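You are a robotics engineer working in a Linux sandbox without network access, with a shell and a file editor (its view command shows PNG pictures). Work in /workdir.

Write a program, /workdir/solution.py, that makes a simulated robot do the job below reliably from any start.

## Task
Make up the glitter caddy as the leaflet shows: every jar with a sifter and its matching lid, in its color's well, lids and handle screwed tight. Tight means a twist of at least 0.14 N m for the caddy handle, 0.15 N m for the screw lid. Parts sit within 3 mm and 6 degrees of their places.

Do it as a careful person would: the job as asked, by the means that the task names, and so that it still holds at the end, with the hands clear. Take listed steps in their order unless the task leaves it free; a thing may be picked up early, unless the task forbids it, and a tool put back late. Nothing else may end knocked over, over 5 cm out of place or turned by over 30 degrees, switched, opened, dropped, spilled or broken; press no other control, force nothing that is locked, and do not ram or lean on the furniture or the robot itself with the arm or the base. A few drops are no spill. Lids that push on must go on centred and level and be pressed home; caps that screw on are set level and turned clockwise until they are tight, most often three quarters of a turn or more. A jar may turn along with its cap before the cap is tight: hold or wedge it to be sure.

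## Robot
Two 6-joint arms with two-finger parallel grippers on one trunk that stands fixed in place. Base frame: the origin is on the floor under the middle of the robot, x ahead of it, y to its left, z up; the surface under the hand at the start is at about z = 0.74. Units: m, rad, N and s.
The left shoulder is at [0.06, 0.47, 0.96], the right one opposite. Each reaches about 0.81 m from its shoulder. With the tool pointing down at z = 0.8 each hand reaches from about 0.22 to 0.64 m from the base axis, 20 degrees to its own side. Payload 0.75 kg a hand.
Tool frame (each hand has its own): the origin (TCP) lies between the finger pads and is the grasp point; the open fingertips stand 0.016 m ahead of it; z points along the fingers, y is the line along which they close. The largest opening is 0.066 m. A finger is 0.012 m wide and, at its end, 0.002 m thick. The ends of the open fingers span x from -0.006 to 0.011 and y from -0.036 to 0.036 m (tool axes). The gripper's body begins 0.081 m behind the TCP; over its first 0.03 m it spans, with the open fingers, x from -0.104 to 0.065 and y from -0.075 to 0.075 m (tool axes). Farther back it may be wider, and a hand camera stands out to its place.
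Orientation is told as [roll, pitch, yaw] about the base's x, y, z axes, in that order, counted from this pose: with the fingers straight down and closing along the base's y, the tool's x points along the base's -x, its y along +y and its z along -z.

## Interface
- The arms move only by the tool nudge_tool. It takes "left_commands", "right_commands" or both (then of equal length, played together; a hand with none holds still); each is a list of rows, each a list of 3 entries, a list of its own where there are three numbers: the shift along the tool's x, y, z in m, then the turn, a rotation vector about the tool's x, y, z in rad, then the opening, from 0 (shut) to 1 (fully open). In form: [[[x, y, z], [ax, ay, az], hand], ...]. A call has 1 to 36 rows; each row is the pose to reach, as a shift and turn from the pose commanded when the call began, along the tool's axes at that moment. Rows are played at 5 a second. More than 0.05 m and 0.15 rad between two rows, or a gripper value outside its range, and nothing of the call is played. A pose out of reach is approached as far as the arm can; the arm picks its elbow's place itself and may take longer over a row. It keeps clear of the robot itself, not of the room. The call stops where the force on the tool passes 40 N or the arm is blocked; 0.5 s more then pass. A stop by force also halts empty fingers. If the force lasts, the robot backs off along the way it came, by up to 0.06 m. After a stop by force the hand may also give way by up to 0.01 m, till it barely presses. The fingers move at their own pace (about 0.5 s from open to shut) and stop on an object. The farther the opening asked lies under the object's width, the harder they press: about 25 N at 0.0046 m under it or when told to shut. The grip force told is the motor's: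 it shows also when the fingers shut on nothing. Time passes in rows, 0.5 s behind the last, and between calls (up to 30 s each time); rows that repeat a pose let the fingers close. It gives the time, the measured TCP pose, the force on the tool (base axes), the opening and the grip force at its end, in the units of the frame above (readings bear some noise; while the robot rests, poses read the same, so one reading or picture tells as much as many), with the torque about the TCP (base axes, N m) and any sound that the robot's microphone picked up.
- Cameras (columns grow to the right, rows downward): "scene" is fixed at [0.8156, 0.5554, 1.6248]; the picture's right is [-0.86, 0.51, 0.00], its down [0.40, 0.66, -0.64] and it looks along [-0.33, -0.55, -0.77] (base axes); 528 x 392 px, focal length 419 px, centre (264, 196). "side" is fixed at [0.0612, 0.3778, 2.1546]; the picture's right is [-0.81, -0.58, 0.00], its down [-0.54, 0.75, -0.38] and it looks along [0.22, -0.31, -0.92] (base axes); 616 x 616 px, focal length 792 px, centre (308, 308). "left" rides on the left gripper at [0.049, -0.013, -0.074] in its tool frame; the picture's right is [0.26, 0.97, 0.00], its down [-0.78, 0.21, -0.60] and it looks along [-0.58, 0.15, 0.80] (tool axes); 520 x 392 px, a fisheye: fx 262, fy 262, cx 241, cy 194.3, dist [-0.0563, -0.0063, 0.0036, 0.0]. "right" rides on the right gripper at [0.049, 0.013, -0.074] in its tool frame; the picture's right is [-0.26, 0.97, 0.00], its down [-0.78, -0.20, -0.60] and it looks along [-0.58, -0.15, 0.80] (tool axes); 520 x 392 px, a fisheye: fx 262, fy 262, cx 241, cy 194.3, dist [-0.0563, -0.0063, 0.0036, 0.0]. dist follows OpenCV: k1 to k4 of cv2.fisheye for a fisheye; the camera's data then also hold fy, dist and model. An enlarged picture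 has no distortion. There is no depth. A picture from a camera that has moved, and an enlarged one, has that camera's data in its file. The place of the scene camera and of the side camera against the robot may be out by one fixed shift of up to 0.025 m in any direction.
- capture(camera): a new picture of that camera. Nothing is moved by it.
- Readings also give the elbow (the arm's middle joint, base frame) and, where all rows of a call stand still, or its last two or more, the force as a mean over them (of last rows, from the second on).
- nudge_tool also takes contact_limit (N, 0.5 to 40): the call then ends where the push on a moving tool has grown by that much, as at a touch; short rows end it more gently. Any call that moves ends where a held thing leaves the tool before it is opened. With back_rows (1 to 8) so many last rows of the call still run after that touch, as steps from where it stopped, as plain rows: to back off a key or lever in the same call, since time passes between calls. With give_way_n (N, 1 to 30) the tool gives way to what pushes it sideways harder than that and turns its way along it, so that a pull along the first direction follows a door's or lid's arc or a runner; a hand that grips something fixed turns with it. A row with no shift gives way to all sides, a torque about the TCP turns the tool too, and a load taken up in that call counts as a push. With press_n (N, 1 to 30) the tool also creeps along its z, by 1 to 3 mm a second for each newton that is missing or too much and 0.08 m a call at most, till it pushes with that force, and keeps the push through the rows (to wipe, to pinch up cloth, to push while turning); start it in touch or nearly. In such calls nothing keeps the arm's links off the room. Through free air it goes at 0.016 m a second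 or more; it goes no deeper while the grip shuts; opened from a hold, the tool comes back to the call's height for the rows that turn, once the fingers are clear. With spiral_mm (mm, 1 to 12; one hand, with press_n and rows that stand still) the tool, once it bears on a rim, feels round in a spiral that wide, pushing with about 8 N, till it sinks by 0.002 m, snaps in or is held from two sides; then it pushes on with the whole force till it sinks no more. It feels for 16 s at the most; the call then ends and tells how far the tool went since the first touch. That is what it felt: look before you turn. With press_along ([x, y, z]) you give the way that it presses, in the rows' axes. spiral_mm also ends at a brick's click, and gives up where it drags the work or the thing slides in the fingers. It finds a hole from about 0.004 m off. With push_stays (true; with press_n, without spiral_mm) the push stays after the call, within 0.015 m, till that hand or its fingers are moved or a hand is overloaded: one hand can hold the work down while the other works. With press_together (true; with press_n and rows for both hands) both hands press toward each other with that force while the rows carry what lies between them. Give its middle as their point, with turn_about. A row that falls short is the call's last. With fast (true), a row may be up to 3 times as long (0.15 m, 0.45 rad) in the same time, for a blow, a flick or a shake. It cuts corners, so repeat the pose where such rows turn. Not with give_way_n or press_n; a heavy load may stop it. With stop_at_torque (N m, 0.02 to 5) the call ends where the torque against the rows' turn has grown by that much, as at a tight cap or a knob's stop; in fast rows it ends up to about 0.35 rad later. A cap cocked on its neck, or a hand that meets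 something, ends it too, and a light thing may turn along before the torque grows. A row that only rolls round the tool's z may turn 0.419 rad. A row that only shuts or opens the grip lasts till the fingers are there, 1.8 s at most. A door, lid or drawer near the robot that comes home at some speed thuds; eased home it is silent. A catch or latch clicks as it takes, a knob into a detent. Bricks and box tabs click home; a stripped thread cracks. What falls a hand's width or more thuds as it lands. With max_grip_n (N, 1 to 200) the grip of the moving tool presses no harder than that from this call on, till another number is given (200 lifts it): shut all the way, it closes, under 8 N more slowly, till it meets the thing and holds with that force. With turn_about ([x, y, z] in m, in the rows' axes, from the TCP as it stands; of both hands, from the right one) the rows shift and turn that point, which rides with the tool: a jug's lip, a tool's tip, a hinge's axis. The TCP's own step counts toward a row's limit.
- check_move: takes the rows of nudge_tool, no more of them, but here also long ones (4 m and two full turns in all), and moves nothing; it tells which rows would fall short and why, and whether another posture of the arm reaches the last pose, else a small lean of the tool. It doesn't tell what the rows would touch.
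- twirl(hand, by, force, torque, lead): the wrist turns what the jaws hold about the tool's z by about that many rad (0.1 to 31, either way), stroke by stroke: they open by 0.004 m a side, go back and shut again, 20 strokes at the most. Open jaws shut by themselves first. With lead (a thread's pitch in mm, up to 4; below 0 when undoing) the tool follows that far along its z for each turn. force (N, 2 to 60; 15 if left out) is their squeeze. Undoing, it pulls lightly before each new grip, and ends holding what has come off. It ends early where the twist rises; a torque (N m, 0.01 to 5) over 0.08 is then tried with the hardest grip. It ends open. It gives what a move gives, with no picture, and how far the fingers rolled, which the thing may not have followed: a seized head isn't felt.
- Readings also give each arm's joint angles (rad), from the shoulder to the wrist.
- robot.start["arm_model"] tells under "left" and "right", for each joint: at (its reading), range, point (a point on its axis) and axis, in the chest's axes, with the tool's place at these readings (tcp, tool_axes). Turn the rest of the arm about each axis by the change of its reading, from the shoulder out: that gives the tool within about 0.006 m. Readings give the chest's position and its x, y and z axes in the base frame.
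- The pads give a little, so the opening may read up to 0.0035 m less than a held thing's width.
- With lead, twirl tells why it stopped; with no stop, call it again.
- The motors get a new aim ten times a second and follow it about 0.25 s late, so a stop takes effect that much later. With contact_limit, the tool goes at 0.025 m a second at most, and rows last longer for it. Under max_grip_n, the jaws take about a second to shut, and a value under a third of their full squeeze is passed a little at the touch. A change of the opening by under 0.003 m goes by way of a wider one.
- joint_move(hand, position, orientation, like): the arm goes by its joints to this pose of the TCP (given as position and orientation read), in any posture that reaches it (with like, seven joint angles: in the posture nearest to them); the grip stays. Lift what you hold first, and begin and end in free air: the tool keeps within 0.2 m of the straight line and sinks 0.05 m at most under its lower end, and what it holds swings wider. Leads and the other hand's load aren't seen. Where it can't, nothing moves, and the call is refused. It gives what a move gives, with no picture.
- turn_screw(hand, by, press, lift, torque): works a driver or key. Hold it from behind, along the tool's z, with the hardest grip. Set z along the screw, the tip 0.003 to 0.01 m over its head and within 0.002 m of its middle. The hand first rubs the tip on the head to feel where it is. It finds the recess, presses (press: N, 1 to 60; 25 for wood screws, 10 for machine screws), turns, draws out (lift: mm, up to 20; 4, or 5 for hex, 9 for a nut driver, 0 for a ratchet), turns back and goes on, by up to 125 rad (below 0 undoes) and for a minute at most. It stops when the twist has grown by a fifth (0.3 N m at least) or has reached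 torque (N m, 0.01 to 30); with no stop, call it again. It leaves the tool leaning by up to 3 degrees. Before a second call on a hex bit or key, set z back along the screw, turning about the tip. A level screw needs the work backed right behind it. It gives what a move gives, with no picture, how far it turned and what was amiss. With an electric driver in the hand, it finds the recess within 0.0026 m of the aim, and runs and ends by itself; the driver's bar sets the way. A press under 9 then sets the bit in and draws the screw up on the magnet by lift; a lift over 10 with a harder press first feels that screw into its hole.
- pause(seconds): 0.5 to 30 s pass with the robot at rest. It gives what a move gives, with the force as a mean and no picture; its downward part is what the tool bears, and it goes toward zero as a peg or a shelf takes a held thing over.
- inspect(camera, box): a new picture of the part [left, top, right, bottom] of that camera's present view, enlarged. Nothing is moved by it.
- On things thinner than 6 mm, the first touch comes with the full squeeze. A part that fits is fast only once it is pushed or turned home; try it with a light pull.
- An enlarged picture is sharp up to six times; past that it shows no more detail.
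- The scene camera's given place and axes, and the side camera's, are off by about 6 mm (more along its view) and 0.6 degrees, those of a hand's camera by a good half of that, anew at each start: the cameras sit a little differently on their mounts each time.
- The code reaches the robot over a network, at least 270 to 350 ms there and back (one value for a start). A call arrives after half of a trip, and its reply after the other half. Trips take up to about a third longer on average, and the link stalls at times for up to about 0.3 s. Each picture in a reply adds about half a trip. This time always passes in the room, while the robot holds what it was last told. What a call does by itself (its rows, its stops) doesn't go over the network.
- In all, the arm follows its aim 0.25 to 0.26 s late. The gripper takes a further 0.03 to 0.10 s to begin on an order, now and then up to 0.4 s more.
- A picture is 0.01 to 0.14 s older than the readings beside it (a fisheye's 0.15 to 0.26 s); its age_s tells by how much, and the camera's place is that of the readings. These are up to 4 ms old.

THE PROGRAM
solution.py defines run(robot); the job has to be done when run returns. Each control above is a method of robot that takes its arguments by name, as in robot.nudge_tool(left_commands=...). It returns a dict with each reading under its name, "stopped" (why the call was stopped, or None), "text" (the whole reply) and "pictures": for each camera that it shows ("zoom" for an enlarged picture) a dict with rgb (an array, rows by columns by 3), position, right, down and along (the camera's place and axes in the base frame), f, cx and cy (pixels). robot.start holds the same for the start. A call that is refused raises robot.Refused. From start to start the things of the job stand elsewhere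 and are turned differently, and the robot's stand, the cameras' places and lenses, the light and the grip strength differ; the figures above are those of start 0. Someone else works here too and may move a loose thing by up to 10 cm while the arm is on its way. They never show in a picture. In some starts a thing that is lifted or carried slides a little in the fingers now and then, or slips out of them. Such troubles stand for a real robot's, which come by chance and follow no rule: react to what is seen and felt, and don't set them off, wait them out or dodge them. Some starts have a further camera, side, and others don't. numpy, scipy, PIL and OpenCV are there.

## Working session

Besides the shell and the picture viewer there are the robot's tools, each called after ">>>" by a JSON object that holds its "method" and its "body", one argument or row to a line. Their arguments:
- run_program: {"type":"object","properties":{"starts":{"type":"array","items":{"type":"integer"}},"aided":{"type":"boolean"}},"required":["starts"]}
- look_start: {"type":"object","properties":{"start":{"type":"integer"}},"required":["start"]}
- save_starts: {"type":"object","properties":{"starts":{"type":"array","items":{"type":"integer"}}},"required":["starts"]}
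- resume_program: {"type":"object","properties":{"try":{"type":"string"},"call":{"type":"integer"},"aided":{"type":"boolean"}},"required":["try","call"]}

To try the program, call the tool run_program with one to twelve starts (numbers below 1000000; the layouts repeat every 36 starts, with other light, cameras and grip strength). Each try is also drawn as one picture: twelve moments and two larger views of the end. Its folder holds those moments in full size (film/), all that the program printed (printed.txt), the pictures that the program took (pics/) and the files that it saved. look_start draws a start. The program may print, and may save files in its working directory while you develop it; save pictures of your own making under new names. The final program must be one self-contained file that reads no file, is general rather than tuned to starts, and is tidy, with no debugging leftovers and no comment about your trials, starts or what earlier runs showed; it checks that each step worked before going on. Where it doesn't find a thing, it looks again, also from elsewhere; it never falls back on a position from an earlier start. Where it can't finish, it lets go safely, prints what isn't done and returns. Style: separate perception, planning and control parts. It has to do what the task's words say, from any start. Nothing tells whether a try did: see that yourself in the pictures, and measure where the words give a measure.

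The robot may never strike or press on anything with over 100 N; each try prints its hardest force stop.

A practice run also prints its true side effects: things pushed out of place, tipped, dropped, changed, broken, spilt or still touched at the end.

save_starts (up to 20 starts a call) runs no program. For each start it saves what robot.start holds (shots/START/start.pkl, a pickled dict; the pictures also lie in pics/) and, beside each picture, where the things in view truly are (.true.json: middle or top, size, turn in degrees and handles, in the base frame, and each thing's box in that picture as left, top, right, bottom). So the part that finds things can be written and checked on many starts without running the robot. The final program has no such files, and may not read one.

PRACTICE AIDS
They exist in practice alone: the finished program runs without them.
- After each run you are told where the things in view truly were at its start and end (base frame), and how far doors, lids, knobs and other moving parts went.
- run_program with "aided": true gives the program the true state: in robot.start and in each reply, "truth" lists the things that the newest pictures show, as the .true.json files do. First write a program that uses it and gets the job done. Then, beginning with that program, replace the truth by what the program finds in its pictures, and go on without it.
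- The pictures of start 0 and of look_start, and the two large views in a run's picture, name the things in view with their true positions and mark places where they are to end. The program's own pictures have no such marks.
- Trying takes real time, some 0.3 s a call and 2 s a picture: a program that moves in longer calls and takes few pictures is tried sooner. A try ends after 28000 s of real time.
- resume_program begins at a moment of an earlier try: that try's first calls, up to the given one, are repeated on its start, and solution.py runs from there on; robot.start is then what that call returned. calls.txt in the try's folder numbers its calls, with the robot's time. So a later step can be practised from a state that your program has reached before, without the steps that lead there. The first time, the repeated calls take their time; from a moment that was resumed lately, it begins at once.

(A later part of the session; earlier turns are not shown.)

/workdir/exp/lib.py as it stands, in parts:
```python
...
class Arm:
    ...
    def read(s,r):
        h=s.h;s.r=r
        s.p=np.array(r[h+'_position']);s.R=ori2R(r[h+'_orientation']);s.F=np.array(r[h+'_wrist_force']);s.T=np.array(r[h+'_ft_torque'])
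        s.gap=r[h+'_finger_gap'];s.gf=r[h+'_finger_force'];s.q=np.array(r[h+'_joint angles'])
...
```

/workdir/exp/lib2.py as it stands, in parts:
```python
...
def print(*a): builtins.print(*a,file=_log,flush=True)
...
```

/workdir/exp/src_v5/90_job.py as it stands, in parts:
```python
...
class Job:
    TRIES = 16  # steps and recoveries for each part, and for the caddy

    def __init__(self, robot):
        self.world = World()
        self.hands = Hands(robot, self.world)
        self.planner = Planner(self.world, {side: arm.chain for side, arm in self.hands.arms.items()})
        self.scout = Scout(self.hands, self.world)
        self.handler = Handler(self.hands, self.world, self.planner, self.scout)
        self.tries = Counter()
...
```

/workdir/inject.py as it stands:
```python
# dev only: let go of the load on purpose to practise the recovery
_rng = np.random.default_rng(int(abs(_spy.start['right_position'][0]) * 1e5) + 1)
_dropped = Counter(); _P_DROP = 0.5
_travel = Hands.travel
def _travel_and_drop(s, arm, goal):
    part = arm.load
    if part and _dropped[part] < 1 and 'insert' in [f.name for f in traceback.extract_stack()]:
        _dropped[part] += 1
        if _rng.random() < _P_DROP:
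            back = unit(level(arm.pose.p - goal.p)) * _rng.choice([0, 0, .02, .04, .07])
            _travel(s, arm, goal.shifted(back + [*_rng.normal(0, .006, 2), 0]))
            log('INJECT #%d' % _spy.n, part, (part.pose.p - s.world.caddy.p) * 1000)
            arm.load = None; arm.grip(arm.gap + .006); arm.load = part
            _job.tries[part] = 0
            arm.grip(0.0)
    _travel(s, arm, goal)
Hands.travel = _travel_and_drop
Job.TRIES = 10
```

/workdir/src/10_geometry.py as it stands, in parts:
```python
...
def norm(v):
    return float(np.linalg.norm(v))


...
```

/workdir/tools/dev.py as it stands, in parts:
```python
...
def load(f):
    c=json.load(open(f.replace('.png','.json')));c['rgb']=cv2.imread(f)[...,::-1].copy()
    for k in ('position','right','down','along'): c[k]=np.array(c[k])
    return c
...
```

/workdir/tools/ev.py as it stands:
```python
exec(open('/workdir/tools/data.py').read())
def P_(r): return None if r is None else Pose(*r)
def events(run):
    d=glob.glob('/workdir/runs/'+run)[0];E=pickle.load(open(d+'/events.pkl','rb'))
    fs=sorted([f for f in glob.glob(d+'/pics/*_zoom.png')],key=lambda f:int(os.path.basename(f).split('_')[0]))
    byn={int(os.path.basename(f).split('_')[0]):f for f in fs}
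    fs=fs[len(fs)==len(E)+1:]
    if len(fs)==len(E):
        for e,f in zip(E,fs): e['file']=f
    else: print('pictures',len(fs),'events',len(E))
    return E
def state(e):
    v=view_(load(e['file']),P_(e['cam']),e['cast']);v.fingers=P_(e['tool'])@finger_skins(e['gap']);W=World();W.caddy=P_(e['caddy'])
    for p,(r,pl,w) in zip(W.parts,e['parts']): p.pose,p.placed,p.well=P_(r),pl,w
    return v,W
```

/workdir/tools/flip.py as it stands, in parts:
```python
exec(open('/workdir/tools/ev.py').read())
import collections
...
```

```bash
cd /workdir && mv inject.py inject_off.py && sed -i 's/TRIES = 16 /TRIES = 22 /' src/90_job.py && ./build.sh
```

```text
(no output)
```

>>> {"method": "run_program", "body": {
  "starts": [365,378,380,384,391,392]
}}

```text
start 365: the program ran to its end; ended at 1570 s after 765 calls; force stops 0; side effects: none; picture: runs/047_start365/film.png
truly, at the start (base frame, m): caddy base middle [0.536, -0.05, 0.765], turned -90.0 degrees; sifter middle [0.328, 0.329, 0.753], turned -60.0 degrees; sealed glitter jar middle [0.593, 0.277, 0.776], turned -12.0 degrees; sifter middle [0.389, -0.026, 0.756], turned -42.0 degrees; sealed glitter jar middle [0.347, 0.124, 0.776], turned -74.0 degrees; sifter middle [0.329, -0.204, 0.753], turned -34.0 degrees; sealed glitter jar middle [0.433, 0.289, 0.776], turned -1.0 degrees; sifter middle [0.529, -0.33, 0.756], turned 129.0 degrees; sealed glitter jar middle [0.419, 0.19, 0.776], turned 53.0 degrees; sifter middle [0.317, -0.301, 0.748], turned -130.0 degrees; sealed glitter jar middle [0.51, 0.124, 0.776], turned -55.0 degrees; caddy handle middle [0.473, -0.366, 0.804], turned -92.0 degrees; screw lid middle [0.754, -0.323, 0.751], turned -27.0 degrees; screw lid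 middle [0.613, -0.232, 0.759], turned -157.0 degrees; screw lid middle [0.4, -0.108, 0.759], turned -92.0 degrees; screw lid middle [0.614, -0.485, 0.758], turned 149.0 degrees
truly, at the end (base frame, m): caddy base middle [0.453, -0.131, 0.765], turned -91.0 degrees; sifter middle [0.397, -0.093, 0.812], turned -143.0 degrees; sealed glitter jar middle [0.51, -0.132, 0.782], turned -85.0 degrees; sifter middle [0.468, -0.072, 0.812], turned -158.0 degrees; sealed glitter jar middle [0.468, -0.073, 0.782], turned 170.0 degrees; sifter middle [0.396, -0.165, 0.812], turned 27.0 degrees; sealed glitter jar middle [0.398, -0.092, 0.782], turned -143.0 degrees; sifter middle [0.466, -0.19, 0.812], turned 44.0 degrees; sealed glitter jar middle [0.397, -0.165, 0.782], turned 126.0 degrees; sifter middle [0.51, -0.132, 0.812], turned -158.0 degrees; sealed glitter jar middle [0.465, -0.19, 0.782], turned 161.0 degrees; caddy handle middle [0.447, -0.131, 0.826], turned 94.0 degrees; screw lid middle [0.51, -0.132, 0.811], turned -61.0 degrees; screw lid middle [0.468, -0.073, 0.811], turned 170.0 degrees; screw lid middle [0.398, -0.092, 0.811], turned 30.0 degrees; screw lid middle [0.397, -0.165, 0.811], turned 121.0 degrees
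done 16/16, calls 765, pictures 159, cpu 51 s, setbacks 2

start 378: the program ran to its end; ended at 1336 s after 656 calls; force stops 0; side effects: none; picture: runs/047_start378/film.png
truly, at the start (base frame, m): caddy base middle [0.506, -0.061, 0.765], turned -87.0 degrees; sifter middle [0.324, 0.15, 0.756], turned 66.0 degrees; sealed glitter jar middle [0.306, 0.316, 0.776], turned -90.0 degrees; sifter middle [0.396, 0.096, 0.756], turned 106.0 degrees; sealed glitter jar middle [0.559, 0.259, 0.776], turned 92.0 degrees; sifter middle [0.32, -0.231, 0.756], turned -1.0 degrees; sealed glitter jar middle [0.448, 0.378, 0.776], turned -116.0 degrees; sifter middle [0.297, -0.177, 0.756], turned 19.0 degrees; sealed glitter jar middle [0.401, 0.286, 0.776], turned -164.0 degrees; sifter middle [0.548, -0.463, 0.756], turned -97.0 degrees; sealed glitter jar middle [0.303, -0.054, 0.776], turned -5.0 degrees; caddy handle middle [0.601, -0.38, 0.804], turned -26.0 degrees; screw lid middle [0.451, -0.387, 0.759], turned -96.0 degrees; screw lid middle [0.723, -0.308, 0.751], turned 67.0 degrees; screw lid middle [0.352, -0.437, 0.759], turned -16.0 degrees; screw lid middle [0.583, -0.219, 0.759], turned -42.0 degrees
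truly, at the end (base frame, m): caddy base middle [0.389, -0.068, 0.765], turned -91.0 degrees; sifter middle [0.334, -0.029, 0.812], turned -54.0 degrees; sealed glitter jar middle [0.445, -0.068, 0.782], turned 16.0 degrees; sifter middle [0.403, -0.01, 0.812], turned 68.0 degrees; sealed glitter jar middle [0.403, -0.009, 0.782], turned 38.0 degrees; sifter middle [0.445, -0.067, 0.812], turned -108.0 degrees; sealed glitter jar middle [0.334, -0.03, 0.782], turned 94.0 degrees; sifter middle [0.333, -0.103, 0.812], turned 64.0 degrees; sealed glitter jar middle [0.333, -0.102, 0.782], turned -161.0 degrees; sifter middle [0.402, -0.126, 0.812], turned -147.0 degrees; sealed glitter jar middle [0.402, -0.126, 0.782], turned -111.0 degrees; caddy handle middle [0.383, -0.068, 0.826], turned 160.0 degrees; screw lid middle [0.445, -0.068, 0.811], turned -115.0 degrees; screw lid middle [0.403, -0.009, 0.811], turned 123.0 degrees; screw lid middle [0.334, -0.03, 0.811], turned -6.0 degrees; screw lid middle [0.333, -0.102, 0.811], turned 119.0 degrees
done 16/16, calls 656, pictures 144, cpu 42 s, setbacks 1

start 380: the program ran to its end; ended at 1746 s after 832 calls; force stops 0; side effects: none; picture: runs/047_start380/film.png
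truly, at the start (base frame, m): caddy base middle [0.536, -0.05, 0.765], turned -90.0 degrees; sifter middle [0.341, 0.123, 0.756], turned 42.0 degrees; sealed glitter jar middle [0.405, 0.338, 0.776], turned -129.0 degrees; sifter middle [0.33, -0.087, 0.754], turned -20.0 degrees; sealed glitter jar middle [0.315, 0.241, 0.772], turned -28.0 degrees; sifter middle [0.515, -0.191, 0.756], turned -159.0 degrees; sealed glitter jar middle [0.603, 0.336, 0.776], turned 153.0 degrees; sifter middle [0.639, -0.204, 0.756], turned 93.0 degrees; sealed glitter jar middle [0.423, 0.206, 0.776], turned -112.0 degrees; sifter middle [0.503, -0.385, 0.756], turned 36.0 degrees; sealed glitter jar middle [0.536, 0.169, 0.776], turned 27.0 degrees; caddy handle middle [0.393, -0.464, 0.804], turned 93.0 degrees; screw lid middle [0.33, -0.193, 0.758], turned 121.0 degrees; screw lid middle [0.525, -0.556, 0.751], turned -28.0 degrees; screw lid middle [0.428, -0.191, 0.759], turned 6.0 degrees; screw lid middle [0.716, -0.351, 0.751], turned 16.0 degrees
truly, at the end (base frame, m): caddy base middle [0.426, -0.102, 0.765], turned -94.0 degrees; sifter middle [0.372, -0.061, 0.812], turned 10.0 degrees; sealed glitter jar middle [0.483, -0.105, 0.782], turned 167.0 degrees; sifter middle [0.444, -0.044, 0.812], turned 57.0 degrees; sealed glitter jar middle [0.443, -0.044, 0.782], turned -165.0 degrees; sifter middle [0.483, -0.104, 0.812], turned -163.0 degrees; sealed glitter jar middle [0.372, -0.061, 0.782], turned 88.0 degrees; sifter middle [0.368, -0.134, 0.812], turned -52.0 degrees; sealed glitter jar middle [0.368, -0.133, 0.782], turned -178.0 degrees; sifter middle [0.435, -0.161, 0.812], turned 47.0 degrees; sealed glitter jar middle [0.436, -0.16, 0.782], turned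 -21.0 degrees; caddy handle middle [0.42, -0.101, 0.826], turned -64.0 degrees; screw lid middle [0.483, -0.105, 0.811], turned -97.0 degrees; screw lid middle [0.443, -0.044, 0.811], turned 53.0 degrees; screw lid middle [0.372, -0.061, 0.811], turned -159.0 degrees; screw lid middle [0.368, -0.133, 0.811], turned -92.0 degrees
done 16/16, calls 832, pictures 191, cpu 115 s, setbacks 4

start 384: the program ran to its end; ended at 1432 s after 727 calls; force stops 0; side effects: none; picture: runs/047_start384/film.png
truly, at the start (base frame, m): caddy base middle [0.536, -0.05, 0.765], turned -90.0 degrees; sifter middle [0.318, 0.094, 0.749], turned 95.0 degrees; sealed glitter jar middle [0.389, 0.222, 0.776], turned 20.0 degrees; sifter middle [0.579, 0.241, 0.756], turned 74.0 degrees; sealed glitter jar middle [0.575, 0.343, 0.776], turned -97.0 degrees; sifter middle [0.415, 0.11, 0.756], turned -148.0 degrees; sealed glitter jar middle [0.502, 0.337, 0.776], turned 127.0 degrees; sifter middle [0.346, -0.381, 0.756], turned 69.0 degrees; sealed glitter jar middle [0.688, 0.217, 0.772], turned -169.0 degrees; sifter middle [0.461, -0.484, 0.754], turned 2.0 degrees; sealed glitter jar middle [0.471, 0.176, 0.776], turned 82.0 degrees; caddy handle middle [0.414, -0.273, 0.804], turned 175.0 degrees; screw lid middle [0.353, -0.123, 0.759], turned 75.0 degrees; screw lid middle [0.558, -0.433, 0.759], turned -97.0 degrees; screw lid middle [0.709, -0.326, 0.751], turned 171.0 degrees; screw lid middle [0.321, -0.226, 0.756], turned 117.0 degrees
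truly, at the end (base frame, m): caddy base middle [0.441, -0.141, 0.765], turned -90.0 degrees; sifter middle [0.385, -0.104, 0.812], turned -14.0 degrees; sealed glitter jar middle [0.497, -0.14, 0.782], turned -120.0 degrees; sifter middle [0.387, -0.177, 0.812], turned -69.0 degrees; sealed glitter jar middle [0.455, -0.081, 0.782], turned 75.0 degrees; sifter middle [0.455, -0.081, 0.812], turned 35.0 degrees; sealed glitter jar middle [0.386, -0.104, 0.782], turned -148.0 degrees; sifter middle [0.497, -0.14, 0.812], turned -29.0 degrees; sealed glitter jar middle [0.386, -0.177, 0.782], turned 125.0 degrees; sifter middle [0.455, -0.199, 0.812], turned -17.0 degrees; sealed glitter jar middle [0.456, -0.199, 0.782], turned -58.0 degrees; caddy handle middle [0.435, -0.141, 0.826], turned 124.0 degrees; screw lid middle [0.497, -0.14, 0.811], turned 123.0 degrees; screw lid middle [0.455, -0.081, 0.811], turned -34.0 degrees; screw lid middle [0.386, -0.104, 0.811], turned -80.0 degrees; screw lid middle [0.386, -0.177, 0.811], turned 43.0 degrees
done 16/16, calls 727, pictures 155, cpu 54 s, setbacks 1

start 391: the program ran to its end; ended at 1357 s after 684 calls; force stops 0; side effects: none; picture: runs/047_start391/film.png
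truly, at the start (base frame, m): caddy base middle [0.486, -0.05, 0.765], turned -90.0 degrees; sifter middle [0.275, 0.147, 0.752], turned 133.0 degrees; sealed glitter jar middle [0.575, 0.299, 0.776], turned 45.0 degrees; sifter middle [0.571, 0.147, 0.756], turned -106.0 degrees; sealed glitter jar middle [0.4, 0.163, 0.776], turned 53.0 degrees; sifter middle [0.324, -0.241, 0.756], turned 162.0 degrees; sealed glitter jar middle [0.468, 0.276, 0.776], turned -116.0 degrees; sifter middle [0.379, -0.327, 0.756], turned 132.0 degrees; sealed glitter jar middle [0.453, 0.404, 0.772], turned 139.0 degrees; sifter middle [0.323, -0.462, 0.756], turned -146.0 degrees; sealed glitter jar middle [0.384, 0.305, 0.776], turned -51.0 degrees; caddy handle middle [0.612, -0.409, 0.804], turned 99.0 degrees; screw lid middle [0.705, -0.32, 0.751], turned -56.0 degrees; screw lid middle [0.417, -0.489, 0.757], turned 64.0 degrees; screw lid middle [0.334, -0.175, 0.759], turned -172.0 degrees; screw lid middle [0.329, -0.063, 0.759], turned -131.0 degrees
truly, at the end (base frame, m): caddy base middle [0.389, -0.076, 0.765], turned -92.0 degrees; sifter middle [0.335, -0.037, 0.812], turned 68.0 degrees; sealed glitter jar middle [0.446, -0.076, 0.782], turned -4.0 degrees; sifter middle [0.404, -0.016, 0.812], turned -63.0 degrees; sealed glitter jar middle [0.404, -0.016, 0.782], turned 102.0 degrees; sifter middle [0.332, -0.109, 0.812], turned 84.0 degrees; sealed glitter jar middle [0.335, -0.036, 0.782], turned 106.0 degrees; sifter middle [0.445, -0.076, 0.812], turned 125.0 degrees; sealed glitter jar middle [0.332, -0.109, 0.782], turned -55.0 degrees; sifter middle [0.4, -0.133, 0.812], turned -122.0 degrees; sealed glitter jar middle [0.401, -0.134, 0.782],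 turned 139.0 degrees; caddy handle middle [0.383, -0.075, 0.826], turned -104.0 degrees; screw lid middle [0.446, -0.076, 0.811], turned -64.0 degrees; screw lid middle [0.404, -0.016, 0.811], turned -104.0 degrees; screw lid middle [0.335, -0.036, 0.811], turned -63.0 degrees; screw lid middle [0.332, -0.109, 0.811], turned -44.0 degrees
done 16/16, calls 684, pictures 137, cpu 50 s, setbacks 1

start 392: the program ran to its end; ended at 1442 s after 737 calls; force stops 0; side effects: none; picture: runs/047_start392/film.png
truly, at the start (base frame, m): caddy base middle [0.536, -0.05, 0.765], turned -90.0 degrees; sifter middle [0.39, 0.36, 0.756], turned 28.0 degrees; sealed glitter jar middle [0.552, 0.241, 0.776], turned -32.0 degrees; sifter middle [0.324, 0.012, 0.752], turned -54.0 degrees; sealed glitter jar middle [0.368, 0.27, 0.776], turned 94.0 degrees; sifter middle [0.477, 0.203, 0.756], turned 95.0 degrees; sealed glitter jar middle [0.35, 0.127, 0.776], turned 54.0 degrees; sifter middle [0.403, -0.464, 0.756], turned 76.0 degrees; sealed glitter jar middle [0.311, -0.064, 0.772], turned 14.0 degrees; sifter middle [0.325, -0.416, 0.752], turned -102.0 degrees; sealed glitter jar middle [0.523, 0.341, 0.776], turned 73.0 degrees; caddy handle middle [0.648, -0.386, 0.804], turned -81.0 degrees; screw lid middle [0.458, -0.379, 0.759], turned -96.0 degrees; screw lid middle [0.579, -0.474, 0.759], turned -128.0 degrees; screw lid middle [0.514, -0.292, 0.759], turned 79.0 degrees; screw lid middle [0.685, -0.312, 0.755], turned -133.0 degrees
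truly, at the end (base frame, m): caddy base middle [0.441, -0.138, 0.765], turned -93.0 degrees; sifter middle [0.387, -0.099, 0.812], turned -126.0 degrees; sealed glitter jar middle [0.499, -0.14, 0.782], turned -170.0 degrees; sifter middle [0.384, -0.171, 0.812], turned -122.0 degrees; sealed glitter jar middle [0.458, -0.079, 0.782], turned 103.0 degrees; sifter middle [0.459, -0.079, 0.812], turned -44.0 degrees; sealed glitter jar middle [0.388, -0.098, 0.782], turned -55.0 degrees; sifter middle [0.452, -0.196, 0.812], turned 0.0 degrees; sealed glitter jar middle [0.385, -0.171, 0.782], turned -41.0 degrees; sifter middle [0.498, -0.139, 0.812], turned 102.0 degrees; sealed glitter jar middle [0.452, -0.196, 0.782], turned -75.0 degrees; caddy handle middle [0.436, -0.138, 0.826], turned -160.0 degrees; screw lid middle [0.499, -0.14, 0.811], turned -124.0 degrees; screw lid middle [0.458, -0.079, 0.811], turned -81.0 degrees; screw lid middle [0.388, -0.098, 0.811], turned 70.0 degrees; screw lid middle [0.385, -0.171, 0.811], turned 2.0 degrees
done 16/16, calls 737, pictures 164, cpu 61 s, setbacks 1
```

```bash
cd /workdir; for r in runs/047*; do echo $r; grep "SETBACK" $r/log.txt | cut -c1-150; done
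```

```text
runs/047_start365
SETBACK #248 the jar for the green well isn't where it was sup -0.13 vis 1.00
SETBACK #483 the lid for the pink well isn't where it was sup -0.07 vis 1.00
runs/047_start378
SETBACK #373 the lid for the gold well isn't where it was sup -0.03 vis 1.00
runs/047_start380
SETBACK #208 the jar for the pink well isn't where it was sup -0.18 vis 1.00
SETBACK #330 the sifter for the purple well isn't where it was sup 0.00 vis 0.00
SETBACK #399 the sifter for the pink well isn't where it was sup 0.68 vis 0.99
SETBACK #450 the sifter for the gold well isn't where it was sup 0.69 vis 0.99
runs/047_start384
SETBACK #201 the jar for the blue well isn't where it was sup -0.07 vis 1.00
runs/047_start391
SETBACK #424 the handle isn't where it was sup 0.19 vis 0.88
runs/047_start392
SETBACK #136 the jar for the pink well isn't where it was sup -0.14 vis 1.00
```

```bash
cd /workdir && ls runs/047_start380/film | tail -4; python3 -c "
import cv2
a=cv2.imread('runs/047_start380/film.png');print(a.shape);cv2.imwrite('view/a.png',a[int(a.shape[0]*.52):])"; cat tools/twstat.py; python3 tools/twstat.py 047
```

```text
08_964s.png
09_1198s.png
10_1413s.png
11_1746s.png
(1000, 1280, 3)
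import re,glob,sys,numpy as np
def vec(s): return np.array([float(x) for x in s.split()])
for run in sorted(sum([glob.glob('/workdir/runs/%s_*'%r) for r in sys.argv[1:]],[])):
    try: L=open(run+'/log.txt').read().replace('np.float64(','').split('\n')
    except: continue
    out='';prev=None
    for l in L:
        if l.startswith(' inserted') and out[-1:]!='|': out+=' |'
        m=re.search(r' t\d+ \[(.*?)\]',l)
        if not l.startswith('  #') or not m: continue
        p=vec(m.group(1));q=re.search(r"'press': ([\d.]+)\)?, 'stop_': ([\d.]+)",l)
        if q:
            r=re.search(r'stopped in row (\d+).*(torque|force)',l);g=re.search(r'gap [\d.]+/(\d+)',l).group(1)
            if float(q.group(1))>5: out+=' [p%.0f g%s T%s %s dz%.0f dxy%.0f]'%(float(q.group(1)),g,q.group(2)[1:],'r'+r.group(1)+r.group(2)[0]*(r.group(2)=='force') if r else 'NO',(p-prev)[2],np.linalg.norm((p-prev)[:2]))
            else: out+=' s'+(r.group(1) if r else '')
        prev=p
    print(run[14:],out)
047_start365  | s s [p21 g33 T.19 r9 dz0 dxy5] | s s28 [p21 g33 T.19 r6 dz-1 dxy2] | s s [p21 g32 T.19 r8 dz-0 dxy2] | s s [p21 g32 T.19 r9 dz-1 dxy3] | s s [p21 g32 T.19 NO dz-1 dxy3] s [p21 g33 T.18 NO dz-0 dxy2] s [p21 g33 T.17 NO dz-2 dxy3] s [p21 g33 T.17 r11 dz-1 dxy2] | s s s s33 [p8 g33 T.18 r14 dz-0 dxy0]
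047_start378  | s s [p21 g32 T.19 NO dz-1 dxy6] s [p21 g32 T.18 r7 dz-0 dxy5] | s s [p21 g30 T.19 r14 dz-2 dxy5] | s s [p21 g34 T.19 r13 dz-1 dxy3] | s s [p21 g32 T.19 r6 dz-0 dxy2] | s s [p21 g33 T.19 NO dz-1 dxy3] s [p21 g30 T.18 NO dz-3 dxy4] s [p21 g33 T.17 r5 dz-0 dxy1] | s s s s32 [p8 g33 T.18 r18 dz-0 dxy0]
047_start380  | s s [p21 g32 T.19 NO dz-1 dxy4] s [p21 g34 T.18 r8 dz-0 dxy4] | s s [p21 g29 T.19 NO dz-9 dxy7] s [p21 g33 T.18 r7 dz-1 dxy4] | s s [p21 g31 T.19 NO dz-10 dxy5] s [p21 g32 T.18 r10 dz-2 dxy4] | s s [p21 g32 T.19 NO dz-6 dxy4] s [p21 g29 T.18 r11 dz-9 dxy5] | s s [p21 g33 T.19 NO dz-5 dxy5] s [p21 g30 T.18 NO dz-9 dxy4] s [p21 g31 T.17 r5 dz-3 dxy3] | s s s s34 [p8 g33 T.18 r7 dz-0 dxy0]
047_start384  | s s [p21 g32 T.19 NO dz-0 dxy2] s [p21 g32 T.18 r6 dz0 dxy3] | s s [p21 g32 T.19 r14 dz-0 dxy4] | s s [p21 g32 T.19 r8 dz-1 dxy3] | s s [p21 g32 T.19 r7 dz-0 dxy1] | s s [p21 g32 T.19 r8 dz-1 dxy2] | s s s s34 [p8 g32 T.18 r6 dz-0 dxy0]
047_start391  | s s [p21 g29 T.19 NO dz-10 dxy8] s [p21 g29 T.18 NO dz-15 dxy12] s [p21 g30 T.17 r10 dz-6 dxy6] | s s [p21 g29 T.19 NO dz-12 dxy6] s [p21 g32 T.18 r6 dz-1 dxy3] | s s [p21 g31 T.19 r13 dz-7 dxy5] | s s [p21 g33 T.19 NO dz-8 dxy4] s [p21 g33 T.18 r5 dz-4 dxy1] | s s [p21 g29 T.19 r13 dz-9 dxy4] | s s s s34 [p8 g33 T.18 r13 dz-0 dxy0]
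047_start392  | s s [p21 g30 T.19 r12 dz-2 dxy4] | s s [p21 g33 T.19 r8 dz-0 dxy2] | s s [p21 g33 T.19 r5 dz-0 dxy1] | s s [p21 g32 T.19 r12 dz-2 dxy5] | s s [p21 g33 T.19 NO dz-1 dxy4] s [p21 g33 T.18 r5 dz-0 dxy1] | s s s s33 [p8 g34 T.18 r6 dz-0 dxy0]
```

View /workdir/view/a.png

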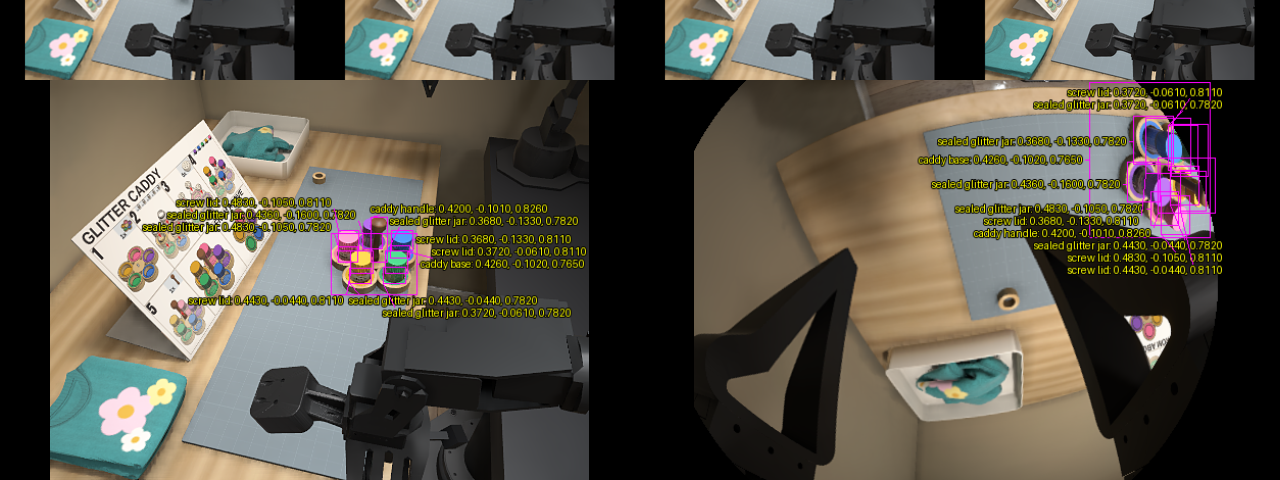

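```bash
cd /workdir; ls exp | tr '\n' ' '; cat > tools/relyaw.py <<'EOF'
exec(open('/workdir/tools/ev.py').read())
for run in sys.argv[1:]:
    E=pickle.load(open('runs/%s/events.pkl'%run,'rb'));S={}
    for e in E:
        T=e['truth'] or [];J=[t for t in T if 'jar' in t['name']]
        for l in [t for t in T if 'lid' in t['name']]:
            j=[t for t in J if norm(np.subtract(t['centre'],l['centre'])[:2])<.004 and l['centre'][2]<.818]
            if j:
                k=tuple(np.round(np.array(l['centre'][:2])/.03));r=(int((l['yaw']-j[0]['yaw'])%360),int(j[0]['yaw']),round(l['centre'][2]*1000,1));s=S.setdefault(k,[])
                if not s or abs(s[-1][0]-r[0])>1 or abs(s[-1][1]-r[1])>4: s.append(r)
    for k,s in S.items(): print(run,s)
EOF
python3 tools/relyaw.py 042_start0 042_start3 042_start33 044_start2
```

```text
centre.pkl e1.py e10.py e11.py e12.py e13.py e14.py e15.py e16.py e17.py e2.py e3.py e4.py e5.py e6.py e7.py e8.py e9.py lib.py lib2.py r_head.py s18.py sight.pkl src_old src_v1 src_v2 src_v3 src_v4 src_v5 042_start0 [(239, -16, 813.0), (39, -93, 811.0)]
042_start0 [(244, -147, 813.0), (49, 125, 811.0), (49, -151, 811.0)]
042_start0 [(205, -75, 813.0), (8, -164, 811.0)]
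042_start0 [(34, 38, 812.0), (203, -55, 811.0), (202, 30, 811.0)]
042_start3 [(23, 66, 813.0), (145, 21, 811.0)]
042_start3 [(244, 54, 812.0), (53, -31, 811.0)]
042_start3 [(125, 157, 812.0), (297, 65, 811.0)]
042_start3 [(53, -31, 811.0)]
042_start3 [(219, 164, 813.0), (1, 95, 811.0), (1, -179, 811.0)]
042_start3 [(146, 20, 811.0)]
042_start33 [(143, -164, 813.0), (297, 125, 811.0)]
042_start33 [(31, -126, 813.0), (189, 153, 811.0)]
042_start33 [(354, 132, 812.0), (162, 43, 811.0)]
042_start33 [(172, 94, 813.0), (315, 34, 811.0)]
044_start2 [(316, 47, 813.0), (116, -30, 811.0)]
044_start2 [(321, 62, 813.0), (105, -3, 811.0)]
044_start2 [(14, -63, 813.0), (174, -155, 811.0), (173, -81, 811.0)]
044_start2 [(10, 5, 813.0), (165, -79, 811.0), (164, 7, 811.0)]
```

```bash
cd /workdir && cat build.sh && wc -l src/*.py && ls
```

```text
#!/bin/sh
cd /workdir; cat src/*.py > solution.py; [ "$1" = final ] || cat tools/spy.py >> solution.py; python -m py_compile solution.py
    18 src/00_head.py
   110 src/10_geometry.py
   109 src/20_parts.py
    26 src/22_gripper.py
   103 src/30_view.py
   207 src/32_fit.py
   130 src/36_table.py
    17 src/37_caddy.py
   240 src/38_locate.py
    93 src/44_calibration.py
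    86 src/50_chain.py
   314 src/60_plan.py
   208 src/70_arm.py
   161 src/75_scout.py
   256 src/80_work.py
    78 src/90_job.py
  2156 total
__pycache__
build.sh
exp
inject_off.py
log.txt
pics
resume.txt
runs
shots
solution.py
src
start0
tools
view
```

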